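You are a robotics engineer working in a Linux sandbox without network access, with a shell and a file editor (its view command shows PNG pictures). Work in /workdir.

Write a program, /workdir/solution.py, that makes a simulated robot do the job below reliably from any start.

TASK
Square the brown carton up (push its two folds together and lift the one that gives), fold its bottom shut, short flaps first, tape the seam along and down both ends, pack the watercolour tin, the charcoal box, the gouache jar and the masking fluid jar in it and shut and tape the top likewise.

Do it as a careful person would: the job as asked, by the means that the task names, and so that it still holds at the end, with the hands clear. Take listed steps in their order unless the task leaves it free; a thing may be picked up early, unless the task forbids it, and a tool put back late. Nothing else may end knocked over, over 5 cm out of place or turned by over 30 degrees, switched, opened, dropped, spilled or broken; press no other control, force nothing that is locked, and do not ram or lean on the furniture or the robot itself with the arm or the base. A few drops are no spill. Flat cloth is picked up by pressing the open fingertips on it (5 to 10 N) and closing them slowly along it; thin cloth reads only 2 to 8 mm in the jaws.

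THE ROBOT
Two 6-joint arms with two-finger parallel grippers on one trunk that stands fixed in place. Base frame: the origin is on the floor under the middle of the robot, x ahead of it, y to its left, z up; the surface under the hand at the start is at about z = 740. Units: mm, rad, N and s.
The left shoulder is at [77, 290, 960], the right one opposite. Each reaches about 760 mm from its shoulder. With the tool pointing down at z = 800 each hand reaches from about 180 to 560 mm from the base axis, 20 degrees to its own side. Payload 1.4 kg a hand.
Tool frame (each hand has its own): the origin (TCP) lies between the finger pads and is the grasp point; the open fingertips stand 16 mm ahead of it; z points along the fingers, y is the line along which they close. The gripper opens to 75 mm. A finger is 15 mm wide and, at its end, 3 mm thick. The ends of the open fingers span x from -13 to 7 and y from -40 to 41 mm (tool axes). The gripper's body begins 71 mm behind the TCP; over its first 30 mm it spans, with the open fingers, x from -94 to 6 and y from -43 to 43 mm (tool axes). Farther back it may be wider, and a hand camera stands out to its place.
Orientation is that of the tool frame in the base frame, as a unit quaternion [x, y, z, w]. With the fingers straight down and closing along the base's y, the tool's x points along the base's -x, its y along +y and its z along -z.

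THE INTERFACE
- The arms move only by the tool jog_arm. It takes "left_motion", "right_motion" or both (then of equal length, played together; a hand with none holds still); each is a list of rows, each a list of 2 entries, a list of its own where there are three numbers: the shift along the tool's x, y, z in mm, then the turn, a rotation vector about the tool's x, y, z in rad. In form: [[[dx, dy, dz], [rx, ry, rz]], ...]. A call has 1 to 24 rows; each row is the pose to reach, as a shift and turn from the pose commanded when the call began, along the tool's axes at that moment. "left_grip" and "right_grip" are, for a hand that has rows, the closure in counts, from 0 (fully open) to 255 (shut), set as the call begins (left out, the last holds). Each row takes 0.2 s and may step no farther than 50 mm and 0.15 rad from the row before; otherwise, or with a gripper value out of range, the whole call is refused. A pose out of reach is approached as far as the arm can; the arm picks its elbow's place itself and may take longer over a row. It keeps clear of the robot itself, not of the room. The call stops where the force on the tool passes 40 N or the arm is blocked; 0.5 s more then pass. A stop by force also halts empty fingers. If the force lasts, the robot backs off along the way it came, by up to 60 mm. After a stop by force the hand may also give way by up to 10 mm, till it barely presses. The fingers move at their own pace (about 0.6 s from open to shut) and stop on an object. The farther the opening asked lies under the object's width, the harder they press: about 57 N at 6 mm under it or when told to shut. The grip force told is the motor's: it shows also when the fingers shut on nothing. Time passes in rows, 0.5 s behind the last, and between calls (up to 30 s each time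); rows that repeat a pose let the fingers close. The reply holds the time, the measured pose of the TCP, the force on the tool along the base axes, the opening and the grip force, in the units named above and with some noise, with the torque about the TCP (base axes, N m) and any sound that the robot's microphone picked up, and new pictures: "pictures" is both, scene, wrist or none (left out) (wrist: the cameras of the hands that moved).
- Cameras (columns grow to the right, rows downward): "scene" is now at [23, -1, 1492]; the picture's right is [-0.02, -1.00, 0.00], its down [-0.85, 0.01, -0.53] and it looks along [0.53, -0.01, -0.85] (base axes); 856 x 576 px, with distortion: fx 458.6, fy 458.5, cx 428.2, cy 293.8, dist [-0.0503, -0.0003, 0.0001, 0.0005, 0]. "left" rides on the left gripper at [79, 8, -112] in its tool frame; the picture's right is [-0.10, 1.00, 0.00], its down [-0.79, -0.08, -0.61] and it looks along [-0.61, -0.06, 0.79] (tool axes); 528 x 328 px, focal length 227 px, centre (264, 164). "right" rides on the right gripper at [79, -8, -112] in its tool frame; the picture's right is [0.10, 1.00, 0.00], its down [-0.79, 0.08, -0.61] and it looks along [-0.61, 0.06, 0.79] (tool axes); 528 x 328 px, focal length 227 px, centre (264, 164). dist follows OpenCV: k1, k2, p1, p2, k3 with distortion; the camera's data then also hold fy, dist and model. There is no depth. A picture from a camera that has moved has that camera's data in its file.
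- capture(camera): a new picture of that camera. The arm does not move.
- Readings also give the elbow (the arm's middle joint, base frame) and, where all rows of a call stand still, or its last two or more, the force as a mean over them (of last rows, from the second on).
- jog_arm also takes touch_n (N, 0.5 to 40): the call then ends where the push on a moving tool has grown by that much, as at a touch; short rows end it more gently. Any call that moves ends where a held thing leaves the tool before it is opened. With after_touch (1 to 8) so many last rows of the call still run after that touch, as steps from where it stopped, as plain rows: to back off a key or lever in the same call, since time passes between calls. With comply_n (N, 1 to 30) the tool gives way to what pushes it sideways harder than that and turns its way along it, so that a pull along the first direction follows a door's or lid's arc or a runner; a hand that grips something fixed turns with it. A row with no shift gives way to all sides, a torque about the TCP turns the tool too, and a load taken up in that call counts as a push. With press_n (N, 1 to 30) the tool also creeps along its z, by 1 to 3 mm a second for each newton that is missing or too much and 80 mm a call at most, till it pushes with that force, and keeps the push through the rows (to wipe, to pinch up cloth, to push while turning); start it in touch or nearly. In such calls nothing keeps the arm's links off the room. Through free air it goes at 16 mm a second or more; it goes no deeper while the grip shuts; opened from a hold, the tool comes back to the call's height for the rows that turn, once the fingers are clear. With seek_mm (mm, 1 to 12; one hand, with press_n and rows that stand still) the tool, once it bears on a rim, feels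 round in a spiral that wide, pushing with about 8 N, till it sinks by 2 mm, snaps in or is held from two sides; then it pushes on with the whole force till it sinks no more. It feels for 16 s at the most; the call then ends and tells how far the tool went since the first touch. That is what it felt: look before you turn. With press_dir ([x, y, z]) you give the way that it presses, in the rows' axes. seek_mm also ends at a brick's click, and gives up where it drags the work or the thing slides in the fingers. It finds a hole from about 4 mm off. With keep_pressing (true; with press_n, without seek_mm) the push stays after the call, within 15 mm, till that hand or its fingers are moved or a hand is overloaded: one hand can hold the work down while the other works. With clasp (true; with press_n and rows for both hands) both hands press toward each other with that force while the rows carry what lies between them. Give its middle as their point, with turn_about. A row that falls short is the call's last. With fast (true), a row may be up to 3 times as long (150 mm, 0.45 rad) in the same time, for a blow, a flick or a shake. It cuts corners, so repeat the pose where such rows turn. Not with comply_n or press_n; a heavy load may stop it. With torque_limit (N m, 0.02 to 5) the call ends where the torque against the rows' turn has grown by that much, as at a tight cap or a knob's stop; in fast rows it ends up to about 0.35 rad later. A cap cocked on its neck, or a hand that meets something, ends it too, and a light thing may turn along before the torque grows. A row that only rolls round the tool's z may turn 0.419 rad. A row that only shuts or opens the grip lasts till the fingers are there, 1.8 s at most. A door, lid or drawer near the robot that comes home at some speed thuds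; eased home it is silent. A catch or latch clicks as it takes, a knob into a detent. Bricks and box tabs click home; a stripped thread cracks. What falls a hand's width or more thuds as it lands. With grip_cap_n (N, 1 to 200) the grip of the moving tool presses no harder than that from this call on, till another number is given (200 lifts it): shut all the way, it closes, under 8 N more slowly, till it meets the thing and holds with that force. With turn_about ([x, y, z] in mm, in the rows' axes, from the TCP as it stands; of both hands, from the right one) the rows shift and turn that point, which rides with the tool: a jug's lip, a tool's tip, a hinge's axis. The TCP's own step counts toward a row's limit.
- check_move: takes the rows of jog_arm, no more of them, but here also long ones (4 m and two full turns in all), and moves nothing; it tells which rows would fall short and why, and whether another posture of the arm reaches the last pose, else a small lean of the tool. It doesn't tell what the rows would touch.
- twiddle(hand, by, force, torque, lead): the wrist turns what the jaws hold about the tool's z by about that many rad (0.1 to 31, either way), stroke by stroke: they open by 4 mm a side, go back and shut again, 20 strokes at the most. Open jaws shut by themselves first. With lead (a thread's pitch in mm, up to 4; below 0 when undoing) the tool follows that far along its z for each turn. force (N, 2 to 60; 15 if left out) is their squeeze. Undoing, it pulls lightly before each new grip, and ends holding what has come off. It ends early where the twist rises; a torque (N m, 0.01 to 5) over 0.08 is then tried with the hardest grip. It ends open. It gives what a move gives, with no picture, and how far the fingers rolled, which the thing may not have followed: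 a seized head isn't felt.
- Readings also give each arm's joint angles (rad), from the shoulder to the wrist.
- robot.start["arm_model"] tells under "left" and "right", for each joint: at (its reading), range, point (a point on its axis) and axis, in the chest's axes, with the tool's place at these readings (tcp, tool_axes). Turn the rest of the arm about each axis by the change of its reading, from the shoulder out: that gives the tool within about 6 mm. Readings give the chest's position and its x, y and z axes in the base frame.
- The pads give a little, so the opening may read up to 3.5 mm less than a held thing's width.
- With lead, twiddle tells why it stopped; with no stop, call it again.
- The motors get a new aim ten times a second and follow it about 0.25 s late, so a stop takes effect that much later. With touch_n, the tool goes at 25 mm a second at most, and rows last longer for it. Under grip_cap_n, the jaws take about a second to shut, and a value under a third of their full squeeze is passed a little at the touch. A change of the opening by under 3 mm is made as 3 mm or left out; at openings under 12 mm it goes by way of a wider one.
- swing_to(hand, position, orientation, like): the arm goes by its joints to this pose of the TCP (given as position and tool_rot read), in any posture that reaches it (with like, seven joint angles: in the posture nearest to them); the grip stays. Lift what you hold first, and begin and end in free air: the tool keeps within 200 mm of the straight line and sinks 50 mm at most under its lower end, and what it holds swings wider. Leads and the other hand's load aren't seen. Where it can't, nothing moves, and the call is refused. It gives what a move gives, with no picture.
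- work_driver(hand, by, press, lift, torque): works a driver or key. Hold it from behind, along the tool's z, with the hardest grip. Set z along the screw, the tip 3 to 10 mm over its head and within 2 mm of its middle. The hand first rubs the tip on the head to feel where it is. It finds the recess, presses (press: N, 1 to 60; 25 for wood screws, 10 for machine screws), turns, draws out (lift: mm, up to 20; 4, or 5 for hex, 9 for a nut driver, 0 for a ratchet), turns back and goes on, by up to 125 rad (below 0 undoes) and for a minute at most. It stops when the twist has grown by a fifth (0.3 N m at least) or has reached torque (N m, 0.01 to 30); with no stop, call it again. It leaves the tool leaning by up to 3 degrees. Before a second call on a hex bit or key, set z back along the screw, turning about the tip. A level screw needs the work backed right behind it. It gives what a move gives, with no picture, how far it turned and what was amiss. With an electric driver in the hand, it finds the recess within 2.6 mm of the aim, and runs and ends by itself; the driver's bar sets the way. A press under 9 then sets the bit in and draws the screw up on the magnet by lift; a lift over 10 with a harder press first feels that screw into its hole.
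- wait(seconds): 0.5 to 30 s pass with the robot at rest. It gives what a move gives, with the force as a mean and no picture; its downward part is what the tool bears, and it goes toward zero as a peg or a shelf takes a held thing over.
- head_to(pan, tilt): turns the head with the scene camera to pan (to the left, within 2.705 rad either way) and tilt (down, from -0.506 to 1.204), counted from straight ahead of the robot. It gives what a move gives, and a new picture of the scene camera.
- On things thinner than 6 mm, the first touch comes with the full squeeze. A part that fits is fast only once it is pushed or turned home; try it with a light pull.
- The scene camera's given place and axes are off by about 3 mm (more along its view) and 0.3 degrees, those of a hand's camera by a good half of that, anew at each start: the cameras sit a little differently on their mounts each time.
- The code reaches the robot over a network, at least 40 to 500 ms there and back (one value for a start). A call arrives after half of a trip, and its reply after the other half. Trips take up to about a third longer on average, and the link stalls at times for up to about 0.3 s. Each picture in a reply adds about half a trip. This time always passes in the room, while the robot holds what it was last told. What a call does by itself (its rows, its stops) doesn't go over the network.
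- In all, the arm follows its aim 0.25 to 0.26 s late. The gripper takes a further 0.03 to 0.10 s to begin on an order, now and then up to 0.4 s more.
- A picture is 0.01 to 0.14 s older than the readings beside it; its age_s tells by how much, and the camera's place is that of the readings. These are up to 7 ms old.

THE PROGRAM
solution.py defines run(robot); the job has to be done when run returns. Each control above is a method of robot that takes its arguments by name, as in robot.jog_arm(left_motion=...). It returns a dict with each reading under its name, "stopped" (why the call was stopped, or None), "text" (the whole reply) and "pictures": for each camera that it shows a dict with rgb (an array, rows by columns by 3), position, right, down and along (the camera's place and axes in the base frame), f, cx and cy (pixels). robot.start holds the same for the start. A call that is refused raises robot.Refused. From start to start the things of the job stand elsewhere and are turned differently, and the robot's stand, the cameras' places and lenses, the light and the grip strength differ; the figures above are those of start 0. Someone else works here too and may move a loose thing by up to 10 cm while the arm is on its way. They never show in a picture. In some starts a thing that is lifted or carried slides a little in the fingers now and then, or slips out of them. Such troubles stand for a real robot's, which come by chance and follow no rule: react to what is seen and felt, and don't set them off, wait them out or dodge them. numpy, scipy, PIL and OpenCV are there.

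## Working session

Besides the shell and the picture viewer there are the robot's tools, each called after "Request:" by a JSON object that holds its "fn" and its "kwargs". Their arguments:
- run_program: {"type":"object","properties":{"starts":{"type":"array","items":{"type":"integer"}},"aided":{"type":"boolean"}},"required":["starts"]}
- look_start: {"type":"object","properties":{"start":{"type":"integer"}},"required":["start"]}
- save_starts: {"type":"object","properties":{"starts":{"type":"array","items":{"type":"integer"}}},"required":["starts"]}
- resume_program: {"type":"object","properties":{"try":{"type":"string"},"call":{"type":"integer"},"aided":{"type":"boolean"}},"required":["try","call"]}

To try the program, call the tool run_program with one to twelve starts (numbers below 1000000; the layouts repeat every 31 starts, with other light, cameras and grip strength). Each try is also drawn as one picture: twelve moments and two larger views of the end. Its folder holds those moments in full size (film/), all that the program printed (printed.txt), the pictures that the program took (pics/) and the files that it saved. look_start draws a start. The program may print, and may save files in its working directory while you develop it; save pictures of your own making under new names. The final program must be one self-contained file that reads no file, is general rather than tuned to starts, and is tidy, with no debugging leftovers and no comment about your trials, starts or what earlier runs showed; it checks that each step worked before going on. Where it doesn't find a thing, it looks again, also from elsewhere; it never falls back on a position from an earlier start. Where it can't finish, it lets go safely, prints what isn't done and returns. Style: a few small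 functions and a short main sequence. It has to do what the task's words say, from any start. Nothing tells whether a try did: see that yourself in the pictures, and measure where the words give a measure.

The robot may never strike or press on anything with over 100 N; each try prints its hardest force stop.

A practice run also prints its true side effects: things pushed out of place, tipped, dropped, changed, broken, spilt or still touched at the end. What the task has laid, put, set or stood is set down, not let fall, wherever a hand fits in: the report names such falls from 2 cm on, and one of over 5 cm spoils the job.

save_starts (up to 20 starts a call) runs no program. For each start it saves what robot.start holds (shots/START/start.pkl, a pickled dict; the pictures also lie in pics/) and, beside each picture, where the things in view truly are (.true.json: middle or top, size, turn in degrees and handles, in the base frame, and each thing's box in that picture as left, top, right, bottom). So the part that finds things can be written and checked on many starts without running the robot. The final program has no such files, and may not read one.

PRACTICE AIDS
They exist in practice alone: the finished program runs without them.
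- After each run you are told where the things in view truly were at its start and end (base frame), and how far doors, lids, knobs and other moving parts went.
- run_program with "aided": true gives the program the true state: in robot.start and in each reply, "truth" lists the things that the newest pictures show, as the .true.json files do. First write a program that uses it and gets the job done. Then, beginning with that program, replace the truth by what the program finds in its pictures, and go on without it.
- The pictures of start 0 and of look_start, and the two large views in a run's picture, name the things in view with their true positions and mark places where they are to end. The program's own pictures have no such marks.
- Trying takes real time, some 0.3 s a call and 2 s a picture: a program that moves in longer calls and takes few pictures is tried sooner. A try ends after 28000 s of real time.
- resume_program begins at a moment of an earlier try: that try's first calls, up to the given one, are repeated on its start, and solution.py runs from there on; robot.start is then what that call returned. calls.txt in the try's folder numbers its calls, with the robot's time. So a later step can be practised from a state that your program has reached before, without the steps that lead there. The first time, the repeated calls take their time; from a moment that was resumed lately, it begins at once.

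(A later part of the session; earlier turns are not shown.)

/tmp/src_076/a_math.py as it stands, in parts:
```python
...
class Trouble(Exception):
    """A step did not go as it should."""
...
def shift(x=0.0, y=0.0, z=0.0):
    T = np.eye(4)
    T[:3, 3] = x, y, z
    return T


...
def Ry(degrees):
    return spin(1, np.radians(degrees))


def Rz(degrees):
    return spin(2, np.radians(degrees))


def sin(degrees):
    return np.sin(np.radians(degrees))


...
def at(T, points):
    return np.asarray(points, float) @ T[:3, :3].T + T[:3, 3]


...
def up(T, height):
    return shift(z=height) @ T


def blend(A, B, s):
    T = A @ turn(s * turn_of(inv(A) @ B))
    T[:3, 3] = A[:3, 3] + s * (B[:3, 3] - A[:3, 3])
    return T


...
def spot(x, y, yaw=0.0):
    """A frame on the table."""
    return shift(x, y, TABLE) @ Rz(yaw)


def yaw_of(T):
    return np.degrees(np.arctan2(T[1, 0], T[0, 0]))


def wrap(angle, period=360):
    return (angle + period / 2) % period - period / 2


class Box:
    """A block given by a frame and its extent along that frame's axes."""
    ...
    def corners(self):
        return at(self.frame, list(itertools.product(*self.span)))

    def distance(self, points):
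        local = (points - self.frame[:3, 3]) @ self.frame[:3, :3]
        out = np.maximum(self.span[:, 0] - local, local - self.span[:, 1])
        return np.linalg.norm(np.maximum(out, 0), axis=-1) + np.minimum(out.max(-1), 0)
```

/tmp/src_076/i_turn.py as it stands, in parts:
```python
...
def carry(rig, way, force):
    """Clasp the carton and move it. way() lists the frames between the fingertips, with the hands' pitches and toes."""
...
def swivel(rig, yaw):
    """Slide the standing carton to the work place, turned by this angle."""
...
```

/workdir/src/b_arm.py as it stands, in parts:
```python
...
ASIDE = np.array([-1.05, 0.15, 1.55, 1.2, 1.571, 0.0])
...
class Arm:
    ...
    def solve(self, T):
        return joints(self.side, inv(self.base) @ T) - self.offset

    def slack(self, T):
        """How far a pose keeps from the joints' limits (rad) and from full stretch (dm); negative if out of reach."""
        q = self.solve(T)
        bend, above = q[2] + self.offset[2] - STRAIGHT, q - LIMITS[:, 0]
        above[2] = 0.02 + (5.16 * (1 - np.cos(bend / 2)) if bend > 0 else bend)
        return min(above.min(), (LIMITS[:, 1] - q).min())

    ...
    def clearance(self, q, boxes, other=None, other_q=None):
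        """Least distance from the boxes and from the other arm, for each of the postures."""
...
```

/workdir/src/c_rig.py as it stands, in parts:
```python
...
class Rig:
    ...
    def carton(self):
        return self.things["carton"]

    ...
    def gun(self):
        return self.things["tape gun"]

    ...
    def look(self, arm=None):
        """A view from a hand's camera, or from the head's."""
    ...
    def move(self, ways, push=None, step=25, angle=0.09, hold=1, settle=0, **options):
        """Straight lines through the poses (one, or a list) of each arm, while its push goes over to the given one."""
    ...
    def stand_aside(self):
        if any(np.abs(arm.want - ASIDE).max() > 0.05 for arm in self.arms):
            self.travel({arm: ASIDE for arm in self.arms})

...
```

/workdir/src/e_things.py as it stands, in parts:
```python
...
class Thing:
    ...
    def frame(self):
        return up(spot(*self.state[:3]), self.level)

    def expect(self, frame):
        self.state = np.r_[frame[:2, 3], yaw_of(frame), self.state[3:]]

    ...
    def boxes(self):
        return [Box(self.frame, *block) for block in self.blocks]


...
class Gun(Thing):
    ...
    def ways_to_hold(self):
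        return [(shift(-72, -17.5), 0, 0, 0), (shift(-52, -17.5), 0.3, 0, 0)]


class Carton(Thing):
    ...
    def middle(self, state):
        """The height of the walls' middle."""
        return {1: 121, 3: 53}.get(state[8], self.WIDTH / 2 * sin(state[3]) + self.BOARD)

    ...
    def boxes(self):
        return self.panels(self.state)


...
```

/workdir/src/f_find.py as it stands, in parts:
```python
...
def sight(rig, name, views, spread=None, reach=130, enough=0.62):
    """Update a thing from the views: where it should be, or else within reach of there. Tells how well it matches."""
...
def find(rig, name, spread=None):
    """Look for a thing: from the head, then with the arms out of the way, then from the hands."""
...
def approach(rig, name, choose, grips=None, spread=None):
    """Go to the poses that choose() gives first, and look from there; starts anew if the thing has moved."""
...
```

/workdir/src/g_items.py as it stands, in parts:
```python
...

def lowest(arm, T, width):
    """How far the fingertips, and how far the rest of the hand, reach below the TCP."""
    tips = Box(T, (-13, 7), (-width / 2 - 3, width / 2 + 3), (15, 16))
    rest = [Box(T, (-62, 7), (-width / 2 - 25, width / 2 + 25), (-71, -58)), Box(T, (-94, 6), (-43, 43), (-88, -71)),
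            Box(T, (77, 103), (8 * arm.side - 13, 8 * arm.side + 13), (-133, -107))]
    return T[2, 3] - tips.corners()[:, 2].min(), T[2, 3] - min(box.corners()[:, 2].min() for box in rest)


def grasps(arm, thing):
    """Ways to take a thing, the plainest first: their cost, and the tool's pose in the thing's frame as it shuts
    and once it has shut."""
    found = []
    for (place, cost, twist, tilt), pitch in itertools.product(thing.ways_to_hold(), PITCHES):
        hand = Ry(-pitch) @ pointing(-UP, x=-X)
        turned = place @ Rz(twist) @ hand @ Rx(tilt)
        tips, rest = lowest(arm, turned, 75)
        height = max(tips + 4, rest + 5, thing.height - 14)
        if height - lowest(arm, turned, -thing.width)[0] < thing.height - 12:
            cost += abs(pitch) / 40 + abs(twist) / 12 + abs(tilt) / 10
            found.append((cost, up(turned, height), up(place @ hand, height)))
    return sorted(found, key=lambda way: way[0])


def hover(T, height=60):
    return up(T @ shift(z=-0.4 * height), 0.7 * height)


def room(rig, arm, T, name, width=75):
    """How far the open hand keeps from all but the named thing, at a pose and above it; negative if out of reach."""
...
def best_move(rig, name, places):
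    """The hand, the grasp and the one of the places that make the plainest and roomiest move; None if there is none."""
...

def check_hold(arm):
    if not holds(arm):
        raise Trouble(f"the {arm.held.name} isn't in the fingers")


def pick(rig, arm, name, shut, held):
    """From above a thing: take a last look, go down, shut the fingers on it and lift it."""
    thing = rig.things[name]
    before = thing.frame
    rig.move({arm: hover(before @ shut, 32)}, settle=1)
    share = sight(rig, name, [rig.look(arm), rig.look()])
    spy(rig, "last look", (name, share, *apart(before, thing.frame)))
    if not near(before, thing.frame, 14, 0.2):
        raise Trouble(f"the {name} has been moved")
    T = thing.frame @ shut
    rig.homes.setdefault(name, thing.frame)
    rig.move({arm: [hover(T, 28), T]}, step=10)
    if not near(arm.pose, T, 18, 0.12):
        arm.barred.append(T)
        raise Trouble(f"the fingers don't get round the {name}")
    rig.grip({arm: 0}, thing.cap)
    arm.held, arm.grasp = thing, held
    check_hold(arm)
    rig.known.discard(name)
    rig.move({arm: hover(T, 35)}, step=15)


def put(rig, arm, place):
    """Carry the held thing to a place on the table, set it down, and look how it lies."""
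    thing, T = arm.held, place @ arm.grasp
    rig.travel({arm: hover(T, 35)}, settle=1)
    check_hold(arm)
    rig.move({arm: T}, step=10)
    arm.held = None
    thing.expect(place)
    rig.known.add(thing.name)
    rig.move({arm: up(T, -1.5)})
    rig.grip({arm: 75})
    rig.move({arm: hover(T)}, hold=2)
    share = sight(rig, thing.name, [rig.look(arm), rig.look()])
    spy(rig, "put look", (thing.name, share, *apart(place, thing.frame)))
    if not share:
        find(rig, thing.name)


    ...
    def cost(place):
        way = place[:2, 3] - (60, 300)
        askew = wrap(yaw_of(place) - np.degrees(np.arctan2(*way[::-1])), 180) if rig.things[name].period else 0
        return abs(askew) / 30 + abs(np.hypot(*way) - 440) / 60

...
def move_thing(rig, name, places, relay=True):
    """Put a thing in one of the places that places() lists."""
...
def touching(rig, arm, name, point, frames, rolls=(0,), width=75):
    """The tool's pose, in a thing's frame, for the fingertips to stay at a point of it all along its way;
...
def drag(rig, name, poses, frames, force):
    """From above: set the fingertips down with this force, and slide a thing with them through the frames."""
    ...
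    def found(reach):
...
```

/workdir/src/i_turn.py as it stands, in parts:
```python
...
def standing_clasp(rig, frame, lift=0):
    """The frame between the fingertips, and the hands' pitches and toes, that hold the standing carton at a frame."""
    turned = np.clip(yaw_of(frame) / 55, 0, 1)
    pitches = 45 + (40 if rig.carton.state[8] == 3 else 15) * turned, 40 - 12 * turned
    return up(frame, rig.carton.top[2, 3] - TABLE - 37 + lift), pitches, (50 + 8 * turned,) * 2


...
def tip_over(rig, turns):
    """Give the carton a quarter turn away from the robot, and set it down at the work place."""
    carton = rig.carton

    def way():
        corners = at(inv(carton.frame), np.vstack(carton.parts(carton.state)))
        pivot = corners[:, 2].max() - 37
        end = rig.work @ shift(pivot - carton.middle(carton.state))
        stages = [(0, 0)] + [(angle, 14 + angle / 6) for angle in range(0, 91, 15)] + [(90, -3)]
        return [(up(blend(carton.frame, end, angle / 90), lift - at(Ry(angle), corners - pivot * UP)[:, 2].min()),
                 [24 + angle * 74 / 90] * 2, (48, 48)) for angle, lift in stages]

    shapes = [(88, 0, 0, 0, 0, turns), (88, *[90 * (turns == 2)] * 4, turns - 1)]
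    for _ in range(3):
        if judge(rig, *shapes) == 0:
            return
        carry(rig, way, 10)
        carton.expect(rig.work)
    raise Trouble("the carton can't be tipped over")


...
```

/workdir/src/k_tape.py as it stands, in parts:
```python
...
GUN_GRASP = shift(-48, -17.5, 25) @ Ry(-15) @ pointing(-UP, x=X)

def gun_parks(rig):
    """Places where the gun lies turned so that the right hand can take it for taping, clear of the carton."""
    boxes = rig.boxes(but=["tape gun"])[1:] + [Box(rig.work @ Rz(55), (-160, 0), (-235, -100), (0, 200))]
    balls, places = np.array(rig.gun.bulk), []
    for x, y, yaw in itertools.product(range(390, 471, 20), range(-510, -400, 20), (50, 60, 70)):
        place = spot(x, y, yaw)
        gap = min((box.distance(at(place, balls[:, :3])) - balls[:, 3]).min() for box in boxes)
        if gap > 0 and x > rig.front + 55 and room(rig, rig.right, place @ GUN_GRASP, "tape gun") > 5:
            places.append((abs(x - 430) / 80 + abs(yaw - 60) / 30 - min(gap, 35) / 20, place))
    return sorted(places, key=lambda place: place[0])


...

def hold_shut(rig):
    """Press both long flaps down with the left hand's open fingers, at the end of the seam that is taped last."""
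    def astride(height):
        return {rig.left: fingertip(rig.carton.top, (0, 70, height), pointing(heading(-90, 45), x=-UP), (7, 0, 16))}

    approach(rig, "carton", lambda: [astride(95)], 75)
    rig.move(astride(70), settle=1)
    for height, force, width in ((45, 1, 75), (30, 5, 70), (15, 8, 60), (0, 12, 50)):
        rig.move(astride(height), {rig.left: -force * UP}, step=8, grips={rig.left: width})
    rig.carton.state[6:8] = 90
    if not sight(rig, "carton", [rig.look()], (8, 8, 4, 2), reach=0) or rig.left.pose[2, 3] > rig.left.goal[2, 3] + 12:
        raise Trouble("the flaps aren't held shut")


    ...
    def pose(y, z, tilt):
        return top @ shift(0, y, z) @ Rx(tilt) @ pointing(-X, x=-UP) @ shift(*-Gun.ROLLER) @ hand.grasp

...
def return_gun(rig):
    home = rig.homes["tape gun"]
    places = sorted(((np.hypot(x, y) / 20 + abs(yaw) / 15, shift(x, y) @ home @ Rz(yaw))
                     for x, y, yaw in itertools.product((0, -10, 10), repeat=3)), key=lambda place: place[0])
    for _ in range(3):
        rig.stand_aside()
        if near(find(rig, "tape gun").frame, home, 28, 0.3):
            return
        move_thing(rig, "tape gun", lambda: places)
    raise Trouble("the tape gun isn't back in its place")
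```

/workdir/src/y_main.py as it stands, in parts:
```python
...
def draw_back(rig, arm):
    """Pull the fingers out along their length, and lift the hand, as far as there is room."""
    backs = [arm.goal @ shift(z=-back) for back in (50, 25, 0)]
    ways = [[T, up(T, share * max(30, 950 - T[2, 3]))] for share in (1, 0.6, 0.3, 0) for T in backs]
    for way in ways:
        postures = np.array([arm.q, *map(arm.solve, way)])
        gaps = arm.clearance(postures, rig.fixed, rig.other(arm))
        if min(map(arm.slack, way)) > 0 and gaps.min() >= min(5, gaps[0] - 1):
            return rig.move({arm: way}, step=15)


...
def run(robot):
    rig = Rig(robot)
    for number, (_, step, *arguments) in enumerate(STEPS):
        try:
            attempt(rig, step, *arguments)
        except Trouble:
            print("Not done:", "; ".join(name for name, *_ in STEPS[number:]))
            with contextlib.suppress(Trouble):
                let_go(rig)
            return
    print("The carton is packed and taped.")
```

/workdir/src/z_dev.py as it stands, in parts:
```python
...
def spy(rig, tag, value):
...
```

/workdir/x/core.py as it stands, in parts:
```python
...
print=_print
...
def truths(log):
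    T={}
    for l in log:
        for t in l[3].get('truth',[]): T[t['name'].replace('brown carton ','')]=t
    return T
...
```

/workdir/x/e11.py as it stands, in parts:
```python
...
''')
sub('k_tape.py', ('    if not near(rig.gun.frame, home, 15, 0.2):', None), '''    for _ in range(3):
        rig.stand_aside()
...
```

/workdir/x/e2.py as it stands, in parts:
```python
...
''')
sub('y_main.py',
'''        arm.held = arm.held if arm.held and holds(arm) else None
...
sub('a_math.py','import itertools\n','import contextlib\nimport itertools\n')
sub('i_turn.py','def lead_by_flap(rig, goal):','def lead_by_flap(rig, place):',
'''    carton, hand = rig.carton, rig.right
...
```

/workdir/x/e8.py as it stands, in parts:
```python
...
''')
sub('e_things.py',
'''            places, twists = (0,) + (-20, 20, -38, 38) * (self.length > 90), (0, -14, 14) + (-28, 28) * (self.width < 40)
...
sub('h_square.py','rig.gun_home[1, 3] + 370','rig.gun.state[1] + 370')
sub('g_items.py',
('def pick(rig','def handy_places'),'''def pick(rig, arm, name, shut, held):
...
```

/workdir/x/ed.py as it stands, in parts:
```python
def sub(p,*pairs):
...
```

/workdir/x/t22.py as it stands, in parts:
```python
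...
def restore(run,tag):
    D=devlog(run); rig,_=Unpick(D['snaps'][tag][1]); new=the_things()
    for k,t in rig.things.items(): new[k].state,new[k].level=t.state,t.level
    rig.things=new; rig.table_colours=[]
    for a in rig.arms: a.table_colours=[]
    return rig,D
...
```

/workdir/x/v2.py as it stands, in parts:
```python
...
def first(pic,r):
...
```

```bash
cd /workdir/x; cat > e12.py <<'EOF'
from ed import sub
sub('e_things.py', "        return [(shift(-72, -17.5), 0, 0, 0), (shift(-52, -17.5), 0.3, 0, 0)]\n",
'''        return [(shift(along, -17.5) @ Rz(azimuth), abs(along + 72) / 60, 0, tilt)
                for along in (-72, -52) for azimuth in (0, 180) for tilt in (0, -12, 12, -22, 22)]
''')
sub('g_items.py', ('def lowest(arm', 'def grasps'), '''def hand_corners(arm, T, width):
    """The corners of the fingertips, and those of the rest of the hand."""
    tips = Box(T, (-13, 7), (-width / 2 - 3, width / 2 + 3), (15, 16))
    rest = [Box(T, (-62, 7), (-width / 2 - 25, width / 2 + 25), (-71, -58)), Box(T, (-94, 6), (-43, 43), (-88, -71)),
            Box(T, (77, 103), (8 * arm.side - 13, 8 * arm.side + 13), (-133, -107))]
    return tips.corners(), np.vstack([box.corners() for box in rest])


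def lowest(arm, T, width):
    """How far the fingertips, and how far the rest of the hand, reach below the TCP."""
    return [T[2, 3] - corners[:, 2].min() for corners in hand_corners(arm, T, width)]


''',
'''        if height - lowest(arm, turned, -thing.width)[0] < thing.height - 12:
            cost += abs(pitch) / 40 + abs(twist) / 12 + abs(tilt) / 10
            found.append((cost, up(turned, height), up(place @ hand, height)))
''','''        held = up(place @ hand, height)
        gap = min(Box(np.eye(4), *part).distance(hand_corners(arm, held, thing.width)[1]).min() for part in thing.blocks)
        if gap > 4 and height - lowest(arm, turned, -thing.width)[0] < thing.height - 12:
            found.append((cost + abs(pitch) / 40 + abs(twist) / 12 + abs(tilt) / 10, up(turned, height), held))
''',
'''    check_hold(arm)
    rig.known.discard(name)
''','''    rig.known.discard(name)
    check_hold(arm)
''',
'''    rig.move({arm: T}, step=10)
    arm.held = None
''','''    rig.move({arm: T}, step=10)
    if arm.pose[2, 3] > T[2, 3] + 16:
        arm.barred.append(T)
        raise Trouble(f"the {thing.name} doesn't come down on the table")
    arm.held = None
''',
'''    if not share:
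        find(rig, thing.name)
''','''    if not share and not sight(rig, thing.name, [rig.look()], enough=0.75):
        rig.stand_aside()
        if not sight(rig, thing.name, [rig.look()], enough=0.75):
            rig.known.discard(thing.name)
            raise Trouble(f"the {thing.name} doesn't lie as it was put")
''')
sub('k_tape.py', ('def gun_parks', 'def hold_shut'), '''def gun_room(rig, place, *more):
    """How far the gun would keep from the other things if it lay at a place."""
    balls = np.array(rig.gun.bulk)
    return min((box.distance(at(place, balls[:, :3])) - balls[:, 3]).min() for box in [*rig.boxes(but=["tape gun"])[1:], *more])


def readiness(rig, place):
    """How far the gun at a place keeps out of the way of the work, and the room that the hand has to take it for taping."""
    lane = Box(rig.work @ Rz(55), (-160, 0), (-235, -100), (0, 200))
    return gun_room(rig, place, lane), room(rig, rig.right, place @ GUN_GRASP, "tape gun")


def gun_parks(rig):
    """Places where the gun lies ready for taping, with their cost."""
    places = []
    for x, y, yaw in itertools.product(range(390, 511, 20), range(-510, -360, 20), range(30, 71, 10)):
        gap, space = readiness(rig, spot(x, y, yaw))
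        if gap > 0 and space > 5 and x > rig.front + 55:
            places.append((abs(x - 430) / 80 + abs(yaw - 60) / 30 - min(gap, 35) / 20 - min(space, 15) / 20, spot(x, y, yaw)))
    return sorted(places, key=lambda place: place[0])


def pull_gun(rig):
    """Press the fingertips on the gun's roll, and slide it to where its handle is easier to take."""
    def choose():
        start = rig.gun.frame
        for goal in (440, -420), (500, -420), (440, -500), (580, -420):
            way = goal - at(start, (-40, -17, 0))[:2]
            frames = [shift(*way * share) @ start for share in np.linspace(0, min(1, 170 / np.hypot(*way)), 7)]
            if min(gun_room(rig, F) for F in frames) > min(5, gun_room(rig, start) - 3):
                T = touching(rig, rig.right, "tape gun", (30, 9, 55), frames, width=50)
                if T is not None:
                    return {rig.right: hover(start @ T), rig.left: ASIDE}, {rig.right: T}, frames
        raise Trouble("no hand gets at the tape gun")

    _, poses, frames = approach(rig, "tape gun", choose, 50)
    drag(rig, "tape gun", poses, frames, 9)
    rig.gun.expect(frames[-1])
    rig.stand_aside()
    find(rig, "tape gun")


def park_gun(rig):
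    for _ in range(3):
        if not best_move(rig, "tape gun", gun_parks(rig)):
            pull_gun(rig)
    move_thing(rig, "tape gun", lambda: gun_parks(rig))


def take_gun(rig):
    """Take the gun for taping; if it doesn't lie right for that, turn it first."""
    def choose():
        if min(readiness(rig, rig.gun.frame) + np.array([12, 0])) < 0:
            park_gun(rig)
        return [{rig.right: hover(rig.gun.frame @ GUN_GRASP)}]

    approach(rig, "tape gun", choose, 75)
    pick(rig, rig.right, "tape gun", GUN_GRASP, GUN_GRASP)
    spy(rig, "gun", 0)


def gun_way(rig):
    """Poses that turn the gun toward the carton and begin to stand it up, with its nose just over the table."""
    hand, lying = rig.right, rig.gun.frame
    swing = wrap(rig.carton.state[2] + 70 - yaw_of(lying)) + 110
    poses = [lying @ Rz(swing * share) @ shift(z=25 + 155 * sin(50 * share)) @ Ry(50 * share) @ GUN_GRASP
             for share in (1 / 3, 2 / 3, 1)]
    return [T for T in poses if hand.slack(T) > 0.03 and hand.clearance(hand.solve(T), rig.boxes()) > 8]


''', '''        move_thing(rig, "tape gun", lambda: places)
''','''        if not best_move(rig, "tape gun", places):
            park_gun(rig)
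        move_thing(rig, "tape gun", lambda: places)
''')
sub('i_turn.py', ('        end = rig.work @ shift(pivot', '    shapes = [(88'), '''        ahead = corners[:, 0].max()
        edges = carton.frame @ shift(ahead), rig.work @ shift(-carton.middle(carton.state))
        stages = (0, 0), (0, 14), (15, 17), (30, 19), (45, 17), (58, 10), (68, 2), (79, -1), (90, -3)
        return [(up(blend(*edges, min(angle / 58, 1)), lift) @ shift(*at(Ry(angle), (-ahead, 0, pivot))),
                 [24 + 74 * min(angle / 72, 1)] * 2, (48, 48)) for angle, lift in stages]

''', '''        carry(rig, way, 10)
''','''        if carton.state[0] < 375:
            swivel(rig, 0)
        carry(rig, way, 10)
''',
'''    pitches = 45 + (40 if rig.carton.state[8] == 3 else 15) * turned, 40 - 12 * turned
''','''    pitches = np.add((45 + (40 if rig.carton.state[8] == 3 else 15) * turned, 40 - 12 * turned), max(0, 380 - frame[0, 3]) / 2.5)
''',
'"""Give the carton a quarter turn away from the robot, and set it down at the work place."""',
'"""Give the carton a quarter turn away from the robot: in the air at first, then about its far edge on the table."""')
sub('y_main.py', '''            return rig.move({arm: way}, step=15)
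''','''            with contextlib.suppress(Trouble):
                return rig.move({arm: way}, step=15)
            arm.rest()
''')
EOF
python3 e12.py; cat > t43.py <<'EOF'
# gun recovery logic on failed states: dry
import core,time
from t22 import *
I=lambda v:','.join('%d'%round(x) for x in v)
for run,tag,st in (('083_start213','5',None),('083_start212','18',(467,-445,115)),('083_start214','5',(431,-393,185)),('083_start216','5',(572,-328,190)),('083_start209','5',(623,-157,233))):
    rig,D=restore(run,tag); rig.carton.state[:3]=*rig.work[:2,3],53
    T=truths(D['log'])['red tape gun']; 
    if st: rig.gun.state[:3]=st
    t0=time.time(); P=gun_parks(rig); m=best_move(rig,'tape gun',P)
    print(run,T['centre'],T['yaw'],'ready',I(readiness(rig,rig.gun.frame)),'parks',len(P),m and (m[0].name,I(m[1][:3,3]),m[1][:3,2],m[1][:3,0],I(m[3][:2,3]),round(yaw_of(m[3]))),'%.1fs'%(time.time()-t0))
EOF
python3 t43.py
```

```text
083_start213 [516.0, -416.0, 769.0] 10.0 ready 46,-99 parks 18 ('right', '-72,-18,25', array([ 0.,  0., -1.]), array([-1.,  0.,  0.]), '410,-410', 30) 0.6s
083_start212 [467.0, -445.0, 769.0] 115.0 ready 4,-99 parks 92 ('right', '-72,-18,25', array([-0.2,  0. , -1. ]), array([ 1. , -0. , -0.2]), '430,-450', 50) 0.5s
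083_start214 [431.0, -393.0, 769.0] -175.0 ready 22,-99 parks 53 ('right', '-72,-18,25', array([ 0.,  0., -1.]), array([ 1., -0.,  0.]), '430,-450', 40) 0.6s
083_start216 [572.0, -328.0, 769.0] -125.0 ready -65,-99 parks 55 ('right', '-72,-18,25', array([-0.4,  0. , -0.9]), array([ 0.9, -0. , -0.4]), '450,-510', 50) 0.6s
083_start209 [635.0, -130.0, 789.0] -106.0 ready -61,-99 parks 47 None 0.6s
```

```bash
cd /workdir; ls; wc -l src/*.py; cat mk.sh; cat x/all.py x/r1.py
```

```text
dev
mk.sh
pics
runs
shots
solution.py
src
start0
x
  148 src/a_math.py
  178 src/b_arm.py
  160 src/c_rig.py
  192 src/d_view.py
  152 src/e_things.py
  181 src/f_find.py
  300 src/g_items.py
  117 src/h_square.py
  110 src/i_turn.py
  136 src/j_flaps.py
  204 src/k_tape.py
   70 src/l_pack.py
   87 src/y_main.py
  157 src/z_dev.py
 2192 total
#!/bin/bash
# mk.sh exp.py [run tag]: dev build of solution.py
cd /workdir; cat src/[a-y]_*.py src/z_dev.py "$1" > solution.py
if [ -n "$2" ]; then python3 -c "
import pickle,base64,glob
d=(glob.glob('runs/$2')+glob.glob('runs/$2_*'))[0]; n,b=pickle.load(open(d+'/dev.pkl','rb'))['snaps']['$3']; print('resume',d[5:],n)
open('solution.py','a').write('STATE = %r\n'%((n,base64.b64encode(b).decode(),'$3'),))"; else echo "STATE = None" >> solution.py; fi
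echo "run = lambda robot: dev_run(robot, experiment)" >> solution.py
python3 -c "import ast;ast.parse(open('solution.py').read())"
def experiment(rig):
    job(rig, 99)
def experiment(rig):
    job(rig, 4)
```

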